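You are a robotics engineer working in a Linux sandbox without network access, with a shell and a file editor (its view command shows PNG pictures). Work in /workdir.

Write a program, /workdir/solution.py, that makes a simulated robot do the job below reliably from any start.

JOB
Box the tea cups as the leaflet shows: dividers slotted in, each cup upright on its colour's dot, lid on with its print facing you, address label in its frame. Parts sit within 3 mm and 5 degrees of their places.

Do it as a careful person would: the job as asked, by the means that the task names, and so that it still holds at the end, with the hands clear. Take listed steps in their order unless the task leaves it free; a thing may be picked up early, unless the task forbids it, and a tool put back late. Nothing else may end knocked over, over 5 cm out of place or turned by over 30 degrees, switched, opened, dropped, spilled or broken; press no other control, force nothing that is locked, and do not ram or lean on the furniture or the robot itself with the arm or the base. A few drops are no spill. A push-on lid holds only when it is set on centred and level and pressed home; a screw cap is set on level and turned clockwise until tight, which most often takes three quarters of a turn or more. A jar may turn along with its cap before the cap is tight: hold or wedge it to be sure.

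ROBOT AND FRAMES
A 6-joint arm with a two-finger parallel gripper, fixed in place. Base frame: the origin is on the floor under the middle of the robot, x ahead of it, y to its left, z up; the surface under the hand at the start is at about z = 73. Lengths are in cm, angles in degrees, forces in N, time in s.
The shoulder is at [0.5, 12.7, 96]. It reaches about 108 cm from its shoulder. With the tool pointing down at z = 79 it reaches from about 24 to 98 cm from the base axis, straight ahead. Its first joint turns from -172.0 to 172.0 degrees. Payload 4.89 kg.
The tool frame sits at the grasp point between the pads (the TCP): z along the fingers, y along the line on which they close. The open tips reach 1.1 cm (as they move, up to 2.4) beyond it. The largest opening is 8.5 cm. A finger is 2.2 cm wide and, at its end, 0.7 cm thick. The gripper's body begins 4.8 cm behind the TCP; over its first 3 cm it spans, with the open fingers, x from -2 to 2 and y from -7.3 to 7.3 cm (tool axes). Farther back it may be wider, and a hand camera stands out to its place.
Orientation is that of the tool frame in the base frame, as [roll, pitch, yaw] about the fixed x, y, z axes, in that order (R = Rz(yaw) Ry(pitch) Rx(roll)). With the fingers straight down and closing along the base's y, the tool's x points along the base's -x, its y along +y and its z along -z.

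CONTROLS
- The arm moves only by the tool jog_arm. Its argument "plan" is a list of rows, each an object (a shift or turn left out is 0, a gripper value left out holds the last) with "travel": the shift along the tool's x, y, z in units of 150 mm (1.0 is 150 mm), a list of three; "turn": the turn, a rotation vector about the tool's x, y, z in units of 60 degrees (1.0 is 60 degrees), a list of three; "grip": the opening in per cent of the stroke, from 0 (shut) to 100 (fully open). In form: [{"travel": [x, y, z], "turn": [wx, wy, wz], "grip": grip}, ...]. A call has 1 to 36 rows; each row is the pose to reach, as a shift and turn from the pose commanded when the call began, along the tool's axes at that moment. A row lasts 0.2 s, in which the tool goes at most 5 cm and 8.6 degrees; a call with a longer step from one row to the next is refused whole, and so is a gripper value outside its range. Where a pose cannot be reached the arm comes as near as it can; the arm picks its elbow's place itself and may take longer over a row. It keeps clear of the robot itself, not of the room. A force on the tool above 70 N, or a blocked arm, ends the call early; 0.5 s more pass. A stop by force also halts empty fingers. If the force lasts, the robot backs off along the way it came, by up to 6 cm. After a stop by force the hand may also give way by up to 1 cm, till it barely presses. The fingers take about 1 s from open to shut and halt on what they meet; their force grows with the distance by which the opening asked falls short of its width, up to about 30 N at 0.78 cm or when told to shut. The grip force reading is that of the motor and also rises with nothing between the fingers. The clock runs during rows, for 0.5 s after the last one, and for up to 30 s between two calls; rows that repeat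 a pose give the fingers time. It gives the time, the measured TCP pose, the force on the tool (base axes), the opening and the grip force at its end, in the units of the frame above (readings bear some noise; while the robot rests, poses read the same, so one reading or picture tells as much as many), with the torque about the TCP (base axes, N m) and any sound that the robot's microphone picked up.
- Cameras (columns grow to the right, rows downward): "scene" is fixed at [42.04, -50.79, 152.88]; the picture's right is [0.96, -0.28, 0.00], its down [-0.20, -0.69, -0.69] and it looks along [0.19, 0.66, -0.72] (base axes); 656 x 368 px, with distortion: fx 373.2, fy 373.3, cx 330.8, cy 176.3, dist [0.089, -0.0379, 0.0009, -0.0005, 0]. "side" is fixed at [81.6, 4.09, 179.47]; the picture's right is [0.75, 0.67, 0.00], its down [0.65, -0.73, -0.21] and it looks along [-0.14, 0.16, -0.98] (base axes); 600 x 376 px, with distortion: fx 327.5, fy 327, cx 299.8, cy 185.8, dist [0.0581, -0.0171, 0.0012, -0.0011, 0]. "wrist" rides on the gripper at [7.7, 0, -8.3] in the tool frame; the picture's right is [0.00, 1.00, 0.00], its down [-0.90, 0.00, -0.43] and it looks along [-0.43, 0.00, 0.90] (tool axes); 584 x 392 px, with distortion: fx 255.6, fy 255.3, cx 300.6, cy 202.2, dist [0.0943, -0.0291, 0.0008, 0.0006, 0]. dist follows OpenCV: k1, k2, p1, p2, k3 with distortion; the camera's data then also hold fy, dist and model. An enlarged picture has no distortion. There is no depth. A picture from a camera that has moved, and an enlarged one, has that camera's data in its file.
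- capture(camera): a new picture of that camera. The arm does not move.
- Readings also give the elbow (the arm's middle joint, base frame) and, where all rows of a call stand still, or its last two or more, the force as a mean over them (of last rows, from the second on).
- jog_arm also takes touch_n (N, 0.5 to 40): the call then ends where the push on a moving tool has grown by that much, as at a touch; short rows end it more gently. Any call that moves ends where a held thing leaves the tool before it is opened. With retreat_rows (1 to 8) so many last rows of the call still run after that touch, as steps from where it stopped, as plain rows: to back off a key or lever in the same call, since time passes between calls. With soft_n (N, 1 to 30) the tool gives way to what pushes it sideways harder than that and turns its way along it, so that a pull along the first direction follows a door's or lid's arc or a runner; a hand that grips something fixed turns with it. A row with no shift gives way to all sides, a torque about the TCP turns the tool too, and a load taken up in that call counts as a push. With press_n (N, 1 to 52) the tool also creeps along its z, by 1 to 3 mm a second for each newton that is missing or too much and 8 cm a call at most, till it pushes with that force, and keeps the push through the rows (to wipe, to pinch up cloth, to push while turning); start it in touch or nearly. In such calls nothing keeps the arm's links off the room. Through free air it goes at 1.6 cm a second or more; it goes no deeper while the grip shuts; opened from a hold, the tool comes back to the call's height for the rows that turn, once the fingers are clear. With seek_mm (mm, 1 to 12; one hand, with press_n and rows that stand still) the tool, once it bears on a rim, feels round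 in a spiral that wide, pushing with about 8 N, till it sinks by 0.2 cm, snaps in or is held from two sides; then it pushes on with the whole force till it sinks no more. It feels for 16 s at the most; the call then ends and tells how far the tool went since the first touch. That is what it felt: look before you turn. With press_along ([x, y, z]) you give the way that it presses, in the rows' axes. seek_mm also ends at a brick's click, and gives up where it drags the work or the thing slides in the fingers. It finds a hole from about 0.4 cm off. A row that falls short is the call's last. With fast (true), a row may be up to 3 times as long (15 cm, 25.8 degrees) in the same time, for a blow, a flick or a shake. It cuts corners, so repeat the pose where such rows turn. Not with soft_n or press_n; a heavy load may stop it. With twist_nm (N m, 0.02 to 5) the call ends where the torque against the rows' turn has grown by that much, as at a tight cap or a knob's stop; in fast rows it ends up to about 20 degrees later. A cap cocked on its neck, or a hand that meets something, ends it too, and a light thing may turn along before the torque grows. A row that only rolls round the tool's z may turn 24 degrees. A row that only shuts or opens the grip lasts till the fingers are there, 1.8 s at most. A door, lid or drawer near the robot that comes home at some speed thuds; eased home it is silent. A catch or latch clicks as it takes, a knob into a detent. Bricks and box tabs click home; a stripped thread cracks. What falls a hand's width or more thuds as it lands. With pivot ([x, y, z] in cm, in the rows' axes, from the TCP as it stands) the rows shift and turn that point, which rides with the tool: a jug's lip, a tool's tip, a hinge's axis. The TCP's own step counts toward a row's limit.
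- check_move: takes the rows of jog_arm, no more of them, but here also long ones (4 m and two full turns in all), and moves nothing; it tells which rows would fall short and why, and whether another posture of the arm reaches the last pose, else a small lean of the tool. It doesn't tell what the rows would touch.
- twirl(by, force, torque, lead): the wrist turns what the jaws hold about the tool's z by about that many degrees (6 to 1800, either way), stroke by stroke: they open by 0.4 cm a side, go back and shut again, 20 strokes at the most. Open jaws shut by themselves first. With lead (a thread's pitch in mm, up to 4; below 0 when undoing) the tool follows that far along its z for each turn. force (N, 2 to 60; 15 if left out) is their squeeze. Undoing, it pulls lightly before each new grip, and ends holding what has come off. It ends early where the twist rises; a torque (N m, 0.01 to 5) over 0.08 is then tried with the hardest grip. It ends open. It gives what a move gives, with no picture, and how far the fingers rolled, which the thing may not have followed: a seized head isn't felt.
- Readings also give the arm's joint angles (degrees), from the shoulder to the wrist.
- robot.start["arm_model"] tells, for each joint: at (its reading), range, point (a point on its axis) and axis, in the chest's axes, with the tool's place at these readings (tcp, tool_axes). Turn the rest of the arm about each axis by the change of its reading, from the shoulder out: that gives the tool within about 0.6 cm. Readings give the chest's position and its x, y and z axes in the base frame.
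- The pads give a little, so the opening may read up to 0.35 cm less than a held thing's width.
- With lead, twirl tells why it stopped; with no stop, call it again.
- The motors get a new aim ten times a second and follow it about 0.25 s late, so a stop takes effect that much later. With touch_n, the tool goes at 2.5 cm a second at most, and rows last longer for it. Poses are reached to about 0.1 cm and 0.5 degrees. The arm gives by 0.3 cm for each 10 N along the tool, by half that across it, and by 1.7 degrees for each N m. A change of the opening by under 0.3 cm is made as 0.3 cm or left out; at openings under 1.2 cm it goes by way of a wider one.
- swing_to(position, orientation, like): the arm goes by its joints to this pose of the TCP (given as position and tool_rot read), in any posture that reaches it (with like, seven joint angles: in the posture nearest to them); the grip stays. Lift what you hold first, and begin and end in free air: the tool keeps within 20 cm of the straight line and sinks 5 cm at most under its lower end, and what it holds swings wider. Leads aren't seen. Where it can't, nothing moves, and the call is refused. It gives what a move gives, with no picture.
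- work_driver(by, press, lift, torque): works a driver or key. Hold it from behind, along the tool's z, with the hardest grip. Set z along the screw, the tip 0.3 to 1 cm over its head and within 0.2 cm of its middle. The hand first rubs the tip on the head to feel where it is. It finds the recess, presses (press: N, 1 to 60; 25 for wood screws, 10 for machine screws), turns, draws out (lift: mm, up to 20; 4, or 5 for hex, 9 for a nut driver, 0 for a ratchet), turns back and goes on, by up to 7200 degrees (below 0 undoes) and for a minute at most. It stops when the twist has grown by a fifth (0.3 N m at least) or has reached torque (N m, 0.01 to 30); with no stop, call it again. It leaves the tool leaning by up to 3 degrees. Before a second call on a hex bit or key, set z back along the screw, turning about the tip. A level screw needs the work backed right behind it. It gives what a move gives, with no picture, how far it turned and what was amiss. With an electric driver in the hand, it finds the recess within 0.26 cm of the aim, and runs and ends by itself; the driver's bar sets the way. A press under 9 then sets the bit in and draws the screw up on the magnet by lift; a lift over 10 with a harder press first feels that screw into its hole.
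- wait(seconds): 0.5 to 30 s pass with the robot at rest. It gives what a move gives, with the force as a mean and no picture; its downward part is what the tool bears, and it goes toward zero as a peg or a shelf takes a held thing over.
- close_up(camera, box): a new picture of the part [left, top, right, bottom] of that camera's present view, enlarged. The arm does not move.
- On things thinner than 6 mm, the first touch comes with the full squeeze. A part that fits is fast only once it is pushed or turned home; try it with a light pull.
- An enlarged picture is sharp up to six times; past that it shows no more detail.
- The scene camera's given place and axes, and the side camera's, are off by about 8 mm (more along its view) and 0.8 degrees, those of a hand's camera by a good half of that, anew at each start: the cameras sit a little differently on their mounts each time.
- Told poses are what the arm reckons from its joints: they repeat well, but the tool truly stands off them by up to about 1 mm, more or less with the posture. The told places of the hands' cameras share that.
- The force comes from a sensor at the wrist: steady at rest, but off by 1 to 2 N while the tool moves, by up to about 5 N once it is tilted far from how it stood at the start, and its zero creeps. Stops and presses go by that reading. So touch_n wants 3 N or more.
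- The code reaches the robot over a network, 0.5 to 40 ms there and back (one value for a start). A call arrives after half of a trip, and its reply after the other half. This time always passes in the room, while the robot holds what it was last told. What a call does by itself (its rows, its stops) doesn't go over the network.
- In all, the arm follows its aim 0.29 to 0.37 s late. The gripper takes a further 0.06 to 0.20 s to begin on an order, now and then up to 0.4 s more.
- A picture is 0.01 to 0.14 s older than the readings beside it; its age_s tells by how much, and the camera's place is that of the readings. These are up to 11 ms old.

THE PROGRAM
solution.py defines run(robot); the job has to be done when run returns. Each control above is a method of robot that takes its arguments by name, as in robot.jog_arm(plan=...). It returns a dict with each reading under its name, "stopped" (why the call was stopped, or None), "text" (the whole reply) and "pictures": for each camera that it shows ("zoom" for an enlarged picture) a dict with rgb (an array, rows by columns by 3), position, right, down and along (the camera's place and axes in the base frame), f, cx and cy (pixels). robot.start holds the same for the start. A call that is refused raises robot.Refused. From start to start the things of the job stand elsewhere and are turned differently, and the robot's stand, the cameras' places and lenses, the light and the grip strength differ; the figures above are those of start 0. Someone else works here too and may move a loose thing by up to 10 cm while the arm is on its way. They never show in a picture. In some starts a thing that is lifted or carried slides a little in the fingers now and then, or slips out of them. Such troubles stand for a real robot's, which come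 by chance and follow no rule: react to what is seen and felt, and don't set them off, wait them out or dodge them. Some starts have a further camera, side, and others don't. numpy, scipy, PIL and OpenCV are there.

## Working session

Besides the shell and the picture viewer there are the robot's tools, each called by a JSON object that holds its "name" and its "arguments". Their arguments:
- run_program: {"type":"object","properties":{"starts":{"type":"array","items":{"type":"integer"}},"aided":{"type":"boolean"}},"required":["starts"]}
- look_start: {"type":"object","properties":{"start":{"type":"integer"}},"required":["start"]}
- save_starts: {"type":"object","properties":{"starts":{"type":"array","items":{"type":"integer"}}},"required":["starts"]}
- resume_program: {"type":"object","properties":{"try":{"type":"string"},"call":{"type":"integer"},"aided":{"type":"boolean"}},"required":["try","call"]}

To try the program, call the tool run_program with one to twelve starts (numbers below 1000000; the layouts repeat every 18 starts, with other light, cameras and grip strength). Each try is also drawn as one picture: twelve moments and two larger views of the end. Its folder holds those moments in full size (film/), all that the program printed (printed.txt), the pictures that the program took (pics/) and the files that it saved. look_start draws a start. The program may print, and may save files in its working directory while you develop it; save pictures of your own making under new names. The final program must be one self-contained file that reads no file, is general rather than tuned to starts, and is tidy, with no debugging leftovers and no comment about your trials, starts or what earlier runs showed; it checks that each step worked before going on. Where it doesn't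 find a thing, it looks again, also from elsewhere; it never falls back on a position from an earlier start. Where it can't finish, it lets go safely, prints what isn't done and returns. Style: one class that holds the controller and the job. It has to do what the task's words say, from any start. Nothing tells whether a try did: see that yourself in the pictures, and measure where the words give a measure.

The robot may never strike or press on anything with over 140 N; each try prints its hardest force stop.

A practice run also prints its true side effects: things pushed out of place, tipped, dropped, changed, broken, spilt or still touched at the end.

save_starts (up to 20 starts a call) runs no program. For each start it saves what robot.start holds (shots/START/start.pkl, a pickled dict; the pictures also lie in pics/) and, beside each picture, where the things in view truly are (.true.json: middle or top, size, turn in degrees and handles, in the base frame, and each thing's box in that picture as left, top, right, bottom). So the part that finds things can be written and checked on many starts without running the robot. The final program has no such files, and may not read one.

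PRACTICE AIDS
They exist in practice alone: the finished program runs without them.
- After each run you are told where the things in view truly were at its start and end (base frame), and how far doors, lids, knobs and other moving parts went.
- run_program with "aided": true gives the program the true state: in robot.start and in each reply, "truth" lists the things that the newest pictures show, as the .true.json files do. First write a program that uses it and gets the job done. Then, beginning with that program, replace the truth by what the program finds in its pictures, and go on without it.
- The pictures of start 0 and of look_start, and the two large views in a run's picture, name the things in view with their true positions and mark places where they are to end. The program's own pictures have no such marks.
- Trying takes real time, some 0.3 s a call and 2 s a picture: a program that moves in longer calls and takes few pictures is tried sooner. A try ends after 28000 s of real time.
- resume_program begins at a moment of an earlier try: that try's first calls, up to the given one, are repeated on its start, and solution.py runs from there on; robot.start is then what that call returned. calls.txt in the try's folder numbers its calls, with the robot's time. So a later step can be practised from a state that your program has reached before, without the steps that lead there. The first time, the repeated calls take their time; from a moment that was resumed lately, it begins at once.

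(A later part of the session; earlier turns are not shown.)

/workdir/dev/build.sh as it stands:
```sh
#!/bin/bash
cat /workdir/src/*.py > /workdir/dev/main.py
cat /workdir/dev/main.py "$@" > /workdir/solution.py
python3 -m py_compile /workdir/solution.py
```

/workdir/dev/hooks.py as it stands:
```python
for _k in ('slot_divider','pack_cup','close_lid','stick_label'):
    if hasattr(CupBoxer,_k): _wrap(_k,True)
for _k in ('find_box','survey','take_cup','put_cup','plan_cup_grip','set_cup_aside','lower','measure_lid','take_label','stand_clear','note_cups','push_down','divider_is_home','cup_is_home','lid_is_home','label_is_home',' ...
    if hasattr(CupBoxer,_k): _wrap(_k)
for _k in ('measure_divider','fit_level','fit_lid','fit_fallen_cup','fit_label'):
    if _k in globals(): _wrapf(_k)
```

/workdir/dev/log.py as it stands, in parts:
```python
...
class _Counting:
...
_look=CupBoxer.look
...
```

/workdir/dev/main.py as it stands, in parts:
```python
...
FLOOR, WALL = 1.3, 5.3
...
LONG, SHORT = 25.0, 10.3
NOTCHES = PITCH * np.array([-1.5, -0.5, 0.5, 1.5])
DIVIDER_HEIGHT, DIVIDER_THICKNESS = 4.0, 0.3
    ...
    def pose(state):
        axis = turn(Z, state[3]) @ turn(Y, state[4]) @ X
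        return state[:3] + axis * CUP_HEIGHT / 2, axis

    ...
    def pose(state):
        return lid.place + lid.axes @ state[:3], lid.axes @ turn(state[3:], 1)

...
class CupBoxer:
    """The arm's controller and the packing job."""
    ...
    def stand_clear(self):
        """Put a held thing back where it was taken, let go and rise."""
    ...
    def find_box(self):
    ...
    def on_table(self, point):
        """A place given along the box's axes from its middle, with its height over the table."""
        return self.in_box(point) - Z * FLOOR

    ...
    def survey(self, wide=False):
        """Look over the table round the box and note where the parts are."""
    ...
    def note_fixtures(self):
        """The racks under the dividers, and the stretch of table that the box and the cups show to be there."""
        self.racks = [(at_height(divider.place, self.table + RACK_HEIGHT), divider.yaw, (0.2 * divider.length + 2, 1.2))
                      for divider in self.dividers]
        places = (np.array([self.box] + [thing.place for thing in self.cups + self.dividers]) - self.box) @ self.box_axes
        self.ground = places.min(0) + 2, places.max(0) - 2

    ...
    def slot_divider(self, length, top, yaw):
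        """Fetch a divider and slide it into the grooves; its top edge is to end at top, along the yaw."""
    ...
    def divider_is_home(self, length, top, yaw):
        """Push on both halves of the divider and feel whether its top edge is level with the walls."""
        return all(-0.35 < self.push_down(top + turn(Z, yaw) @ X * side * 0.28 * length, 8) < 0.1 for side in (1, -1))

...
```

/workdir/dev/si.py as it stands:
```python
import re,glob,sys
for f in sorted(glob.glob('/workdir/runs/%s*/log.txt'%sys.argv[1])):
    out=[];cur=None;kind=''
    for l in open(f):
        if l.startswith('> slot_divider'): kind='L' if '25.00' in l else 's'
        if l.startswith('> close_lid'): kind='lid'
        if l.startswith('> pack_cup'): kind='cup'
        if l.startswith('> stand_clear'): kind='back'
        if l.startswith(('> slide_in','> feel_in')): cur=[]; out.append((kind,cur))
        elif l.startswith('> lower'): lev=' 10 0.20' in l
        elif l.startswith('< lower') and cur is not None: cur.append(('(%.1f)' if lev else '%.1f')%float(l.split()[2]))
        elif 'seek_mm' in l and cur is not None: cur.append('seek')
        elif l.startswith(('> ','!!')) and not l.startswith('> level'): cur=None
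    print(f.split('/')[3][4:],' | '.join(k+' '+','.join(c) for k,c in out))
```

{"name": "resume_program", "arguments": {"try": "038_start42", "call": 36}}

```text
start 42: the program ran to its end; ended at 555 s after 269 calls; force stops 0; side effects: none; picture: runs/043_start42/film.png
truly, at the start (base frame, cm): long divider middle [50.0, 18.0, 75.5], turned -90.0 degrees; short divider middle [62.5, -12.0, 75.5], turned -90.0 degrees; short divider middle [67.0, -12.0, 75.5], turned -90.0 degrees; short divider middle [71.5, -12.0, 75.5], turned -90.0 degrees; short divider middle [76.0, -12.0, 75.5], turned -90.0 degrees; blue tea cup middle [88.8, 37.1, 76.1], turned 34.0 degrees; green tea cup middle [79.5, 34.0, 76.1], turned 60.0 degrees; yellow tea cup middle [57.2, 29.2, 76.1], turned -167.0 degrees; red tea cup middle [67.9, 31.6, 76.1], turned 149.0 degrees; white tea cup middle [53.4, 37.4, 76.1], turned 140.0 degrees; yellow tea cup middle [81.3, 42.7, 76.1], turned 86.0 degrees; red tea cup middle [56.8, 10.6, 76.1], turned 171.0 degrees; white tea cup middle [70.9, 40.0, 76.1], turned 54.0 degrees; blue tea cup middle [63.0, 40.2, 76.1], turned 91.0 degrees; green tea cup middle [74.5, 48.2, 76.1], turned -154.0 degrees; gift box lid middle [52.2, -14.2, 77.8], turned -85.0 degrees
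truly, at the end (base frame, cm): long divider middle [50.0, 17.9, 75.5], turned -90.0 degrees; short divider middle [62.4, -11.6, 75.5], turned -90.0 degrees; short divider middle [67.0, -12.0, 75.5], turned -90.0 degrees; short divider middle [67.5, 14.6, 76.2], turned 0.0 degrees; short divider middle [67.5, 9.7, 76.2], turned 0.0 degrees; blue tea cup middle [88.8, 37.1, 76.1], turned 34.0 degrees; green tea cup middle [79.5, 34.0, 76.1], turned 60.0 degrees; yellow tea cup middle [57.2, 29.2, 76.1], turned -167.0 degrees; red tea cup middle [67.9, 31.6, 76.1], turned 149.0 degrees; white tea cup middle [53.4, 37.4, 76.1], turned 140.0 degrees; yellow tea cup middle [81.3, 42.7, 76.1], turned 86.0 degrees; red tea cup middle [56.8, 10.6, 76.1], turned 171.0 degrees; white tea cup middle [70.9, 40.0, 76.1], turned 54.0 degrees; blue tea cup middle [63.0, 40.2, 76.1], turned 91.0 degrees; green tea cup middle [74.5, 48.2, 76.1], turned -154.0 degrees; gift box lid middle [52.2, -14.2, 77.8], turned -85.0 degrees
!! slide_in #136 a divider does not go into its place
!! not home divider_is_home #156
False
!! slot_divider #163 a divider slipped out of the fingers
!! not home divider_is_home #166
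False
True
True
!! slide_in #294 a divider does not go into its place
!! not home divider_is_home #305
False
```

```bash
cd /workdir && python3 dev/si.py 043
```

```text
start42 L 2.5,(0.3),3.4,(0.3),3.4,(0.3),3.9,3.5,(0.3),4.2,3.9,3.4,(0.6),3.4,(0.6),4.0,4.2,3.2,(0.5),4.1,4.0,4.0 | back 1.4,1.4,0.1 | s 3.8,0.7 | s 4.1,4.1,0.1 | s 4.1,4.1,4.0,4.0,4.0,4.0,4.1,4.0,4.0,4.0,4.0,3.9,4.0,3.9,4.0 | back 0.1
```

```bash
cd /workdir && f=$(ls shots/0/pics/*side*.true.json shots/0/*.true.json 2>/dev/null | head -1); echo $f; head -c 900 $f; echo; grep -n -B12 -A3 "slipped" runs/043_start42/log.txt | cut -c1-170 | head -30
```

```text
shots/0/pics/000_side.true.json
{"time_s": 0.0, "things": [{"name": "long divider", "centre": [55.0, 18.0, 75.5], "size": [25.0, 0.3, 4.0], "yaw": -90.0, "tilt": 0, "foot_top_z": [73.5, 77.4], "box": [242, 145, 296, 203]}, {"name": "short divider", "centre": [67.5, -12.0, 75.5], "size": [10.3, 0.3, 4.0], "yaw": -90.0, "tilt": 0, "foot_top_z": [73.5, 77.5], "box": [218, 257, 245, 285]}, {"name": "short divider", "centre": [72.0, -12.0, 75.5], "size": [10.3, 0.3, 4.0], "yaw": -90.0, "tilt": 0, "foot_top_z": [73.5, 77.5], "box": [230, 268, 256, 295]}, {"name": "short divider", "centre": [76.5, -12.0, 75.5], "size": [10.3, 0.3, 4.0], "yaw": -90.0, "tilt": 0, "foot_top_z": [73.5, 77.5], "box": [240, 277, 266, 306]}, {"name": "short divider", "centre": [81.0, -12.0, 75.5], "size": [10.3, 0.3, 4.0], "yaw": -90.0, "tilt": 0, "foot_top_z": [73.5, 77.5], "box": [251, 288, 277, 317]}, {"name": "blue tea cup", "centre": [61.6, 8.8
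200-< divider_is_home False
201-> slot_divider 10.30 [67.84, 4.72, 78.32] -0.00 #156
202-    #157 t 274.8 24  [62.7, -12.2, 84.55] [179.9, -8.1, 90.2] F [-0.4, 0.0, 1.2] M [-0.02, -0.04, 0.0] o 8.52 0.0 
203-  look slot_divider #158
204-  = measure_divider {place=[62.6, -11.99, 77.5] yaw=-90.00 length=10.30 score=0.98 strength=0.22}
205-    #159 t 276.7 6  [62.63, -9.78, 81.13] [-180.0, -0.2, 90.1] F [-0.5, 0.1, 0.8] M [0.0, -0.06, 0.0] o 1.84 0.1 
206-> lower [62.6, -9.79, 78.21] #159
207-    #160 t 278.6 6 {'touch_n': 5} [62.63, -9.78, 78.12] [-180.0, -0.2, 90.1] F [-0.3, 0.0, 1.1] M [0.01, -0.05, -0.01] o 1.84 0.1 
208-< lower -0.09
209-    #161 t 280.3 3  [62.61, -9.78, 78.12] [-179.9, -0.2, 90.1] F [-0.64, 0.04, 0.93] M [0.01, -0.03, -0.02] o 0.28 20.3 
210-    #162 t 282.0 30  [62.62, -9.77, 83.52] [-180.0, -0.2, 90.1] F [-0.9, 0.4, -0.2] M [-0.05, -0.12, -0.03] o 0.0 18.8 stopped in row 6: the held thing left the tool;
211-    #163 t 283.3 3  [62.64, -9.78, 83.53] [-180.0, -0.2, 90.1] F [-0.59, 0.26, -0.07] M [-0.05, -0.07, -0.02] o 0.0 18.7 
212:!! slot_divider a divider slipped out of the fingers
213-> stand_clear #163
214-    #164 t 285.4 7  [62.61, -9.78, 89.03] [-180.0, -0.2, 90.1] F [-0.1, 0.2, 0.1] M [-0.03, 0.0, -0.02] o 0.0 18.8 
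215-> divider_is_home 10.30 [67.64, 4.72, 78.32] -0.00 #164
```

```bash
cd /workdir && cat > dev/d1.py <<'EOF'
def run(robot):
    j=CupBoxer(_Counting(robot)); j.find_box(); j.survey(); j.note_fixtures()
    low=CupBoxer.lower; data=[]; cur={}
    def lower(s,place,force=4,step=0.4):
        if sys._getframe(1).f_code.co_name!='slide_in' or not cur: return low(s,place,force,step)
        v=_look(s); v.rgb=np.clip(v.rgb,0,255).astype(np.uint8); v.tool=s.pose(); v.goal=place; v.__dict__.update(cur)
        v.left=low(s,place,force,step); v.end=s.pose(); data.append(v); return v.left
    CupBoxer.lower=lower
    for length,y,yaw in [(LONG,0,90)]+[(SHORT,y,0) for y in NOTCHES]:
        top=j.on_table([0,y,FLOOR+DIVIDER_HEIGHT]); cur.update(length=length,top=top)
        try: j.slot_divider(length,top,j.box_yaw+yaw)
        except Trouble: cur.clear(); j.stand_clear()
        j.divider_is_home(length,top,j.box_yaw+yaw)
    pickle.dump(data,open('hover.pkl','wb'))
EOF
dev/build.sh dev/log.py dev/util.py dev/d1.py
```

```text
(no output)
```

{"name": "run_program", "arguments": {"starts": [20,22,27,40,42,45,48,53]}}

```text
start 20: the program ran to its end; ended at 279 s after 126 calls; force stops 0; side effects: cb short3 is still touched; picture: runs/044_start20/film.png
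truly, at the start (base frame, cm): long divider middle [55.0, -22.0, 75.5], turned -90.0 degrees; short divider middle [67.5, -52.0, 75.5], turned -90.0 degrees; short divider middle [72.0, -52.0, 75.5], turned -90.0 degrees; short divider middle [76.5, -52.0, 75.5], turned -90.0 degrees; short divider middle [81.0, -52.0, 75.5], turned -90.0 degrees; blue tea cup middle [50.1, -8.4, 76.1], turned -44.0 degrees; green tea cup middle [50.2, -18.2, 76.1], turned -105.0 degrees; yellow tea cup middle [53.7, 6.2, 76.1], turned 135.0 degrees; red tea cup middle [62.6, -23.3, 76.1], turned -176.0 degrees; white tea cup middle [77.3, 0.4, 76.1], turned -9.0 degrees; yellow tea cup middle [80.1, -9.8, 76.1], turned -166.0 degrees; red tea cup middle [66.3, 6.7, 76.1], turned 167.0 degrees; white tea cup middle [90.2, 1.2, 76.1], turned -26.0 degrees; blue tea cup middle [73.0, -6.6, 76.1], turned -89.0 degrees; green tea cup middle [61.2, -30.8, 76.1], turned -73.0 degrees; gift box lid middle [57.1, -56.4, 77.8], turned -97.0 degrees
truly, at the end (base frame, cm): long divider middle [72.5, -28.0, 76.2], turned -90.0 degrees; short divider middle [72.5, -35.3, 76.2], turned 0.0 degrees; short divider middle [72.5, -30.4, 76.2], turned 0.0 degrees; short divider middle [72.4, -25.6, 76.2], turned 0.0 degrees; short divider middle [72.4, -20.7, 76.2], turned 0.0 degrees; blue tea cup middle [50.1, -8.4, 76.1], turned -44.0 degrees; green tea cup middle [50.2, -18.2, 76.1], turned -105.0 degrees; yellow tea cup middle [53.7, 6.2, 76.1], turned 135.0 degrees; red tea cup middle [62.6, -23.3, 76.1], turned -176.0 degrees; white tea cup middle [77.3, 0.4, 76.1], turned -9.0 degrees; yellow tea cup middle [80.1, -9.8, 76.1], turned -166.0 degrees; red tea cup middle [66.3, 6.7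, 76.1], turned 167.0 degrees; white tea cup middle [90.2, 1.2, 76.1], turned -26.0 degrees; blue tea cup middle [73.0, -6.6, 76.1], turned -89.0 degrees; green tea cup middle [61.2, -30.8, 76.1], turned -73.0 degrees; gift box lid middle [57.1, -56.4, 77.8], turned -97.0 degrees

start 22: the program ran to its end; ended at 269 s after 127 calls; force stops 0; side effects: cb short1 is still touched; picture: runs/044_start22/film.png
truly, at the start (base frame, cm): long divider middle [65.0, 23.0, 75.5], turned -90.0 degrees; short divider middle [77.5, -7.0, 75.5], turned -90.0 degrees; short divider middle [82.0, -7.0, 75.5], turned -90.0 degrees; short divider middle [86.5, -7.0, 75.5], turned -90.0 degrees; short divider middle [91.0, -7.0, 75.5], turned -90.0 degrees; blue tea cup middle [56.6, 40.1, 76.1], turned -115.0 degrees; green tea cup middle [56.5, 31.5, 76.1], turned -55.0 degrees; yellow tea cup middle [66.0, 53.4, 76.1], turned -13.0 degrees; red tea cup middle [58.9, 20.1, 76.1], turned -171.0 degrees; white tea cup middle [84.4, 49.0, 76.1], turned 82.0 degrees; yellow tea cup middle [96.8, 40.0, 76.1], turned 89.0 degrees; red tea cup middle [70.6, 44.5, 76.1], turned 44.0 degrees; white tea cup middle [71.3, 25.1, 76.1], turned -164.0 degrees; blue tea cup middle [77.7, 37.7, 76.1], turned 83.0 degrees; green tea cup middle [63.9, 47.3, 76.1], turned -87.0 degrees; gift box lid middle [65.8, -12.0, 77.8], turned 105.0 degrees
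truly, at the end (base frame, cm): long divider middle [82.5, 17.1, 76.2], turned -90.0 degrees; short divider middle [82.5, 19.5, 76.2], turned 0.0 degrees; short divider middle [82.6, 24.4, 76.2], turned 0.0 degrees; short divider middle [82.4, 9.8, 76.2], turned 0.0 degrees; short divider middle [82.5, 14.6, 76.2], turned 0.0 degrees; blue tea cup middle [56.6, 40.1, 76.1], turned -115.0 degrees; green tea cup middle [56.5, 31.5, 76.1], turned -55.0 degrees; yellow tea cup middle [66.0, 53.4, 76.1], turned -13.0 degrees; red tea cup middle [58.9, 20.1, 76.1], turned -171.0 degrees; white tea cup middle [84.4, 49.0, 76.1], turned 82.0 degrees; yellow tea cup middle [96.8, 40.0, 76.1], turned 89.0 degrees; red tea cup middle [70.6, 44.5, 76.1], turned 44.0 degrees; white tea cup middle [71.3, 25.1, 76.1], turned -164.0 degrees; blue tea cup middle [77.7, 37.7, 76.1], turned 83.0 degrees; green tea cup middle [63.9, 47.3, 76.1], turned -87.0 degrees; gift box lid middle [65.8, -12.0, 77.8], turned 105.0 degrees

start 27: the program ran to its end; ended at 285 s after 138 calls; force stops 0; side effects: cb short1 is still touched; picture: runs/044_start27/film.png
truly, at the start (base frame, cm): long divider middle [55.0, 23.0, 75.5], turned -90.0 degrees; short divider middle [67.5, -7.0, 75.5], turned -90.0 degrees; short divider middle [72.0, -7.0, 75.5], turned -90.0 degrees; short divider middle [76.5, -7.0, 75.5], turned -90.0 degrees; short divider middle [81.0, -7.0, 75.5], turned -90.0 degrees; blue tea cup middle [60.3, 38.1, 76.1], turned -29.0 degrees; green tea cup middle [70.0, 45.4, 76.1], turned -101.0 degrees; yellow tea cup middle [50.2, 51.5, 76.1], turned -130.0 degrees; red tea cup middle [48.7, 42.9, 76.1], turned 105.0 degrees; white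 tea cup middle [78.1, 48.8, 76.1], turned 99.0 degrees; yellow tea cup middle [78.4, 39.1, 76.1], turned 132.0 degrees; red tea cup middle [64.3, 55.9, 76.1], turned 40.0 degrees; white tea cup middle [94.4, 47.0, 76.1], turned 145.0 degrees; blue tea cup middle [61.7, 29.0, 76.1], turned -38.0 degrees; green tea cup middle [62.8, 47.1, 76.1], turned 101.0 degrees; gift box lid middle [56.1, -6.4, 77.8], turned -94.0 degrees
truly, at the end (base frame, cm): long divider middle [72.5, 17.1, 76.2], turned -90.0 degrees; short divider middle [72.5, 9.7, 76.2], turned 0.0 degrees; short divider middle [72.5, 24.5, 76.2], turned 0.0 degrees; short divider middle [72.5, 14.6, 76.2], turned 0.0 degrees; short divider middle [72.5, 19.5, 76.2], turned 0.0 degrees; blue tea cup middle [60.3, 38.1, 76.1], turned -29.0 degrees; green tea cup middle [70.0, 45.4, 76.1], turned -101.0 degrees; yellow tea cup middle [50.2, 51.5, 76.1], turned -130.0 degrees; red tea cup middle [48.7, 42.9, 76.1], turned 105.0 degrees; white tea cup middle [78.1, 48.8, 76.1], turned 99.0 degrees; yellow tea cup middle [78.4, 39.1, 76.1], turned 132.0 degrees; red tea cup middle [64.3, 55.9, 76.1], turned 40.0 degrees; white tea cup middle [94.4, 47.0, 76.1], turned 145.0 degrees; blue tea cup middle [61.7, 29.0, 76.1], turned -38.0 degrees; green tea cup middle [62.8, 47.1, 76.1], turned 101.0 degrees; gift box lid middle [56.1, -6.4, 77.8], turned -94.0 degrees

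start 40: the program ran to its end; ended at 297 s after 152 calls; force stops 0; side effects: cb short1 is still touched; picture: runs/044_start40/film.png
truly, at the start (base frame, cm): long divider middle [65.0, 23.0, 75.5], turned -90.0 degrees; short divider middle [77.5, -7.0, 75.5], turned -90.0 degrees; short divider middle [82.0, -7.0, 75.5], turned -90.0 degrees; short divider middle [86.5, -7.0, 75.5], turned -90.0 degrees; short divider middle [91.0, -7.0, 75.5], turned -90.0 degrees; blue tea cup middle [56.6, 40.1, 76.1], turned -115.0 degrees; green tea cup middle [56.5, 31.5, 76.1], turned -55.0 degrees; yellow tea cup middle [66.0, 53.4, 76.1], turned -13.0 degrees; red tea cup middle [58.9, 20.1, 76.1], turned -171.0 degrees; white tea cup middle [84.4, 49.0, 76.1], turned 82.0 degrees; yellow tea cup middle [96.8, 39.9, 76.1], turned 89.0 degrees; red tea cup middle [70.6, 44.5, 76.1], turned 44.0 degrees; white tea cup middle [71.3, 25.1, 76.1], turned -164.0 degrees; blue tea cup middle [77.7, 37.6, 76.1], turned 83.0 degrees; green tea cup middle [63.9, 47.3, 76.1], turned -87.0 degrees; gift box lid middle [65.8, -12.0, 77.8], turned 104.0 degrees
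truly, at the end (base frame, cm): long divider middle [82.5, 17.0, 76.2], turned -90.0 degrees; short divider middle [82.5, 14.5, 76.2], turned 0.0 degrees; short divider middle [82.4, 24.4, 76.2], turned 0.0 degrees; short divider middle [86.5, -6.8, 75.5], turned -90.0 degrees; short divider middle [82.5, 19.5, 76.2], turned 0.0 degrees; blue tea cup middle [56.6, 40.1, 76.1], turned -115.0 degrees; green tea cup middle [56.5, 31.5, 76.1], turned -55.0 degrees; yellow tea cup middle [66.0, 53.4, 76.1], turned -13.0 degrees; red tea cup middle [58.9, 20.1, 76.1], turned -171.0 degrees; white tea cup middle [84.4, 49.0, 76.1], turned 82.0 degrees; yellow tea cup middle [96.8, 39.9, 76.1], turned 89.0 degrees; red tea cup middle [70.6, 44.5, 76.1], turned 44.0 degrees; white tea cup middle [71.3, 25.1, 76.1], turned -164.0 degrees; blue tea cup middle [77.7, 37.6, 76.1], turned 83.0 degrees; green tea cup middle [63.9, 47.3, 76.1], turned -87.0 degrees; gift box lid middle [65.8, -12.0, 77.8], turned 104.0 degrees
!! slot_divider #96 a divider slipped out of the fingers
!! not home divider_is_home #99

start 42: the program ran to its end; ended at 259 s after 118 calls; force stops 0; side effects: cb short3 is still touched; picture: runs/044_start42/film.png
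truly, at the start (base frame, cm): long divider middle [50.0, 18.0, 75.5], turned -90.0 degrees; short divider middle [62.5, -12.0, 75.5], turned -90.0 degrees; short divider middle [67.0, -12.0, 75.5], turned -90.0 degrees; short divider middle [71.5, -12.0, 75.5], turned -90.0 degrees; short divider middle [76.0, -12.0, 75.5], turned -90.0 degrees; blue tea cup middle [88.8, 37.1, 76.1], turned 34.0 degrees; green tea cup middle [79.5, 34.0, 76.1], turned 60.0 degrees; yellow tea cup middle [57.2, 29.2, 76.1], turned -167.0 degrees; red tea cup middle [67.9, 31.6, 76.1], turned 149.0 degrees; white tea cup middle [53.4, 37.4, 76.1], turned 140.0 degrees; yellow tea cup middle [81.3, 42.7, 76.1], turned 86.0 degrees; red tea cup middle [56.8, 10.6, 76.1], turned 171.0 degrees; white tea cup middle [70.9, 40.0, 76.1], turned 54.0 degrees; blue tea cup middle [63.0, 40.2, 76.1], turned 91.0 degrees; green tea cup middle [74.5, 48.2, 76.1], turned -154.0 degrees; gift box lid middle [52.2, -14.2, 77.8], turned -85.0 degrees
truly, at the end (base frame, cm): long divider middle [67.5, 12.1, 76.2], turned -90.0 degrees; short divider middle [62.5, -11.8, 75.5], turned -90.0 degrees; short divider middle [67.5, 9.6, 76.2], turned 0.0 degrees; short divider middle [67.5, 14.5, 76.2], turned 0.0 degrees; short divider middle [67.5, 19.4, 76.2], turned 0.0 degrees; blue tea cup middle [88.8, 37.1, 76.1], turned 34.0 degrees; green tea cup middle [79.5, 34.0, 76.1], turned 60.0 degrees; yellow tea cup middle [57.2, 29.2, 76.1], turned -167.0 degrees; red tea cup middle [67.9, 31.6, 76.1], turned 149.0 degrees; white tea cup middle [53.4, 37.4, 76.1], turned 140.0 degrees; yellow tea cup middle [81.3, 42.7, 76.1], turned 86.0 degrees; red tea cup middle [56.8, 10.6, 76.1], turned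 171.0 degrees; white tea cup middle [70.9, 40.0, 76.1], turned 54.0 degrees; blue tea cup middle [63.0, 40.2, 76.1], turned 91.0 degrees; green tea cup middle [74.5, 48.2, 76.1], turned -154.0 degrees; gift box lid middle [52.2, -14.2, 77.8], turned -85.0 degrees
!! slot_divider #59 a divider slipped out of the fingers
!! not home divider_is_home #62

start 45: the program ran to its end; ended at 266 s after 123 calls; force stops 0; side effects: cb short1 is still touched; picture: runs/044_start45/film.png
truly, at the start (base frame, cm): long divider middle [55.0, 23.0, 75.5], turned -90.0 degrees; short divider middle [67.5, -7.0, 75.5], turned -90.0 degrees; short divider middle [72.0, -7.0, 75.5], turned -90.0 degrees; short divider middle [76.5, -7.0, 75.5], turned -90.0 degrees; short divider middle [81.0, -7.0, 75.5], turned -90.0 degrees; blue tea cup middle [60.3, 38.1, 76.1], turned -29.0 degrees; green tea cup middle [70.0, 45.4, 76.1], turned -101.0 degrees; yellow tea cup middle [50.2, 51.5, 76.1], turned -130.0 degrees; red tea cup middle [48.7, 42.9, 76.1], turned 105.0 degrees; white tea cup middle [78.1, 48.8, 76.1], turned 99.0 degrees; yellow tea cup middle [78.4, 39.1, 76.1], turned 132.0 degrees; red tea cup middle [64.3, 55.9, 76.1], turned 40.0 degrees; white tea cup middle [94.4, 47.0, 76.1], turned 145.0 degrees; blue tea cup middle [61.7, 29.0, 76.1], turned -38.0 degrees; green tea cup middle [62.8, 47.1, 76.1], turned 101.0 degrees; gift box lid middle [56.1, -6.4, 77.8], turned -94.0 degrees
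truly, at the end (base frame, cm): long divider middle [72.4, 17.1, 76.2], turned -90.0 degrees; short divider middle [72.4, 19.5, 76.2], turned 0.0 degrees; short divider middle [72.4, 24.4, 76.2], turned 0.0 degrees; short divider middle [72.4, 14.6, 76.2], turned 0.0 degrees; short divider middle [72.5, 9.7, 76.2], turned 0.0 degrees; blue tea cup middle [60.3, 38.1, 76.1], turned -29.0 degrees; green tea cup middle [70.0, 45.4, 76.1], turned -101.0 degrees; yellow tea cup middle [50.2, 51.5, 76.1], turned -130.0 degrees; red tea cup middle [48.7, 42.9, 76.1], turned 105.0 degrees; white tea cup middle [78.1, 48.8, 76.1], turned 99.0 degrees; yellow tea cup middle [78.4, 39.1, 76.1], turned 132.0 degrees; red tea cup middle [64.3, 55.9, 76.1], turned 40.0 degrees; white tea cup middle [94.4, 47.0, 76.1], turned 145.0 degrees; blue tea cup middle [61.7, 29.0, 76.1], turned -38.0 degrees; green tea cup middle [62.8, 47.1, 76.1], turned 101.0 degrees; gift box lid middle [56.1, -6.4, 77.8], turned -94.0 degrees

start 48: the program ran to its end; ended at 326 s after 166 calls; force stops 0; side effects: cb short3 is still touched; picture: runs/044_start48/film.png
truly, at the start (base frame, cm): long divider middle [70.0, 28.0, 75.5], turned -90.0 degrees; short divider middle [82.5, -2.0, 75.5], turned -90.0 degrees; short divider middle [87.0, -2.0, 75.5], turned -90.0 degrees; short divider middle [91.5, -2.0, 75.5], turned -90.0 degrees; short divider middle [96.0, -2.0, 75.5], turned -90.0 degrees; blue tea cup middle [76.9, 20.2, 76.1], turned -165.0 degrees; green tea cup middle [76.2, 51.7, 76.1], turned 70.0 degrees; yellow tea cup middle [63.0, 55.9, 76.1], turned 158.0 degrees; red tea cup middle [62.8, 43.3, 76.1], turned -25.0 degrees; white tea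 cup middle [65.5, 33.1, 76.1], turned 45.0 degrees; yellow tea cup middle [89.7, 42.5, 76.1], turned 167.0 degrees; red tea cup middle [70.5, 58.5, 76.1], turned 92.0 degrees; white tea cup middle [78.1, 59.5, 76.1], turned 177.0 degrees; blue tea cup middle [90.5, 57.2, 76.1], turned 50.0 degrees; green tea cup middle [69.8, 52.3, 76.1], turned 7.0 degrees; gift box lid middle [72.1, 0.2, 77.8], turned -94.0 degrees
truly, at the end (base frame, cm): long divider middle [87.5, 22.1, 76.2], turned -90.0 degrees; short divider middle [87.6, 24.5, 76.2], turned 0.0 degrees; short divider middle [87.5, 14.8, 76.2], turned 0.0 degrees; short divider middle [87.6, 19.7, 76.2], turned 0.0 degrees; short divider middle [87.6, 29.5, 76.2], turned 0.0 degrees; blue tea cup middle [76.9, 20.2, 76.1], turned -165.0 degrees; green tea cup middle [76.2, 51.7, 76.1], turned 70.0 degrees; yellow tea cup middle [63.0, 55.9, 76.1], turned 158.0 degrees; red tea cup middle [62.8, 43.3, 76.1], turned -25.0 degrees; white tea cup middle [65.5, 33.1, 76.1], turned 45.0 degrees; yellow tea cup middle [89.7, 42.5, 76.1], turned 167.0 degrees; red tea cup middle [70.5, 58.5, 76.1], turned 92.0 degrees; white tea cup middle [78.1, 59.5, 76.1], turned 177.0 degrees; blue tea cup middle [90.5, 57.2, 76.1], turned 50.0 degrees; green tea cup middle [69.8, 52.3, 76.1], turned 7.0 degrees; gift box lid middle [72.1, 0.2, 77.8], turned -94.0 degrees

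start 53: the program ran to its end; ended at 272 s after 126 calls; force stops 0; side effects: cb short0 is still touched; picture: runs/044_start53/film.png
truly, at the start (base frame, cm): long divider middle [65.0, 18.0, 75.5], turned -90.0 degrees; short divider middle [77.5, -12.0, 75.5], turned -90.0 degrees; short divider middle [82.0, -12.0, 75.5], turned -90.0 degrees; short divider middle [86.5, -12.0, 75.5], turned -90.0 degrees; short divider middle [91.0, -12.0, 75.5], turned -90.0 degrees; blue tea cup middle [65.7, 40.7, 76.1], turned 31.0 degrees; green tea cup middle [63.3, 51.4, 76.1], turned 47.0 degrees; yellow tea cup middle [73.1, 46.3, 76.1], turned -59.0 degrees; red tea cup middle [59.4, 31.0, 76.1], turned -175.0 degrees; white tea cup middle [59.8, 9.4, 76.1], turned -35.0 degrees; yellow tea cup middle [71.8, 16.4, 76.1], turned 156.0 degrees; red tea cup middle [80.3, 34.0, 76.1], turned -4.0 degrees; white tea cup middle [71.8, 33.5, 76.1], turned 132.0 degrees; blue tea cup middle [85.0, 42.2, 76.1], turned -60.0 degrees; green tea cup middle [91.7, 31.5, 76.1], turned -25.0 degrees; gift box lid middle [63.8, -11.8, 77.8], turned -96.0 degrees
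truly, at the end (base frame, cm): long divider middle [82.5, 12.1, 76.2], turned -90.0 degrees; short divider middle [82.5, 19.4, 76.2], turned 0.0 degrees; short divider middle [82.5, 9.6, 76.2], turned 0.0 degrees; short divider middle [82.4, 4.7, 76.2], turned 0.0 degrees; short divider middle [82.5, 14.5, 76.2], turned 0.0 degrees; blue tea cup middle [65.7, 40.7, 76.1], turned 31.0 degrees; green tea cup middle [63.3, 51.4, 76.1], turned 47.0 degrees; yellow tea cup middle [73.1, 46.3, 76.1], turned -59.0 degrees; red tea cup middle [59.4, 31.0, 76.1], turned -175.0 degrees; white tea cup middle [59.8, 9.4, 76.1], turned -35.0 degrees; yellow tea cup middle [71.8, 16.4, 76.1], turned 156.0 degrees; red tea cup middle [80.3, 34.0, 76.1], turned -4.0 degrees; white tea cup middle [71.8, 33.5, 76.1], turned 132.0 degrees; blue tea cup middle [85.0, 42.2, 76.1], turned -60.0 degrees; green tea cup middle [91.7, 31.5, 76.1], turned -25.0 degrees; gift box lid middle [63.8, -11.8, 77.8], turned -96.0 degrees
```

```bash
cd /workdir && python3 dev/si.py 044
```

```text
start20 L 0.4 | s 1.7 | s 0.0 | s -0.0 | s 0.0
start22 L 0.6 | s 0.1 | s -0.0 | s 0.3 | s 0.0
start27 L 0.0 | s 3.9,4.0,0.1 | s -0.0 | s 0.0 | s 0.1
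start40 L 3.8,4.2,3.6,(0.4),3.6,(0.5),4.0,0.1 | s 1.9 | s 1.8 | s 0.6
start42 L 0.1 | s 0.1 | s 0.1 | s 0.1
start45 L 0.0 | s 0.0 | s 1.8 | s 1.8 | s 0.0
start48 L 3.1,(0.4),3.4,(0.4),0.1 | s 3.8,4.0,4.0,3.9,1.7 | s 0.0 | s -0.0 | s 0.1
start53 L 0.0 | s 0.0 | s 0.0 | s 0.0 | s 0.0
```

```bash
cd /workdir && ls && cat dev/build.sh && wc -l src/* && cat src/00_head.py
```

```text
__pycache__
dev
pics
runs
shots
solution.py
src
start0
v
#!/bin/bash
cat /workdir/src/*.py > /workdir/dev/main.py
cat /workdir/dev/main.py "$@" > /workdir/solution.py
python3 -m py_compile /workdir/solution.py
   56 src/00_head.py
  170 src/10_geom.py
  426 src/12_fit.py
  333 src/20_ctrl.py
  493 src/30_job.py
 1478 total
"""Pack ten tea cups into their gift box: dividers, cups, lid, address label.

Lengths are in cm, angles in degrees, forces in N; places are in the base frame.
"""
from contextlib import suppress
from functools import partial
from itertools import product
from types import SimpleNamespace

import cv2
import numpy as np
from scipy import ndimage
from scipy.optimize import least_squares
from scipy.signal import fftconvolve
from scipy.spatial.transform import Rotation

X, Y, Z = np.eye(3)

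# The hand; a step is the way gone in one row of a move.
STROKE = 8.5
CAMERA_AT = np.array([7.7, 0.0, -8.3])
CAMERA_TILT = 25.4
ROLL_LIMIT = 168.0
FREE_STEP, CARRY_STEP = 3.4, 1.0
TRIES = 5

# The box; heights count from the table, and the far row of cells comes first.
TABLE_ABOUT = 73.0
FLOOR, WALL = 1.3, 5.3
PITCH = 4.9
DOT_RADIUS = 1.41
BOX_HALF = np.array([5.57, 12.9])
CELLS = np.array([[row * PITCH / 2, col * PITCH, 0.0] for row in (1, -1) for col in range(-2, 3)])
HUES = {"red": 358, "yellow": 45, "green": 140, "blue": 220}

# The parts.
LONG, SHORT = 25.0, 10.3
NOTCHES = PITCH * np.array([-1.5, -0.5, 0.5, 1.5])
DIVIDER_HEIGHT, DIVIDER_THICKNESS = 4.0, 0.3
RACK_TOP, RACK_HEIGHT = 4.48, 2.2
CUP_HEIGHT, CUP_WAIST, CUP_RADIUS, CUP_BORE, CUP_FOOT = 6.2, 5.3, 2.1, 1.75, 1.66
LID_HALF, LID_HEIGHT, LID_SEAT = np.array([13.25, 5.93]), 6.9, 1.2
HANDLE_HALF, HANDLE_HEIGHT = np.array([3.1, 0.7]), 2.7
FRAME_AT, FRAME_HALF, FRAME_LINE = 8.42, np.array([4.1, 2.9]), 0.2
LABEL_HALF, LABEL_HEIGHT = np.array([3.7, 2.5]), 3.52
LABEL_THIRD, LABEL_PINCH = 2.47, 1.35
LEAFLET_WIDTH, LEAFLET_LEAN = 42.8, 60.0

# Slopes of the label's far, middle and near third as it is let down, and as the hand then stands up over it.
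LETTING_DOWN = np.vstack([np.linspace((62, 62, 62), (0, 21, 62), 12), (0, 15, 62), (0, 10, 62)])
STANDING_UP = np.linspace((0, 10, 62), (0, 4, 91), 9)

# Shifts along the box's x and y, and twists, tried in turn where a part meets a rim.
NUDGES = np.array([(0, 0, 0), (0, 1, 0), (0, -1, 0), (1, 0, 0), (-1, 0, 0), (0, 0, 1), (0, 0, -1), (1, 1, 0), (-1, -1, 0),
                   (-1, 1, 0), (1, -1, 0), (0, 2, 0), (0, -2, 0), (2, 0, 0), (-2, 0, 0)]) * (0.12, 0.11, 0.5)
```

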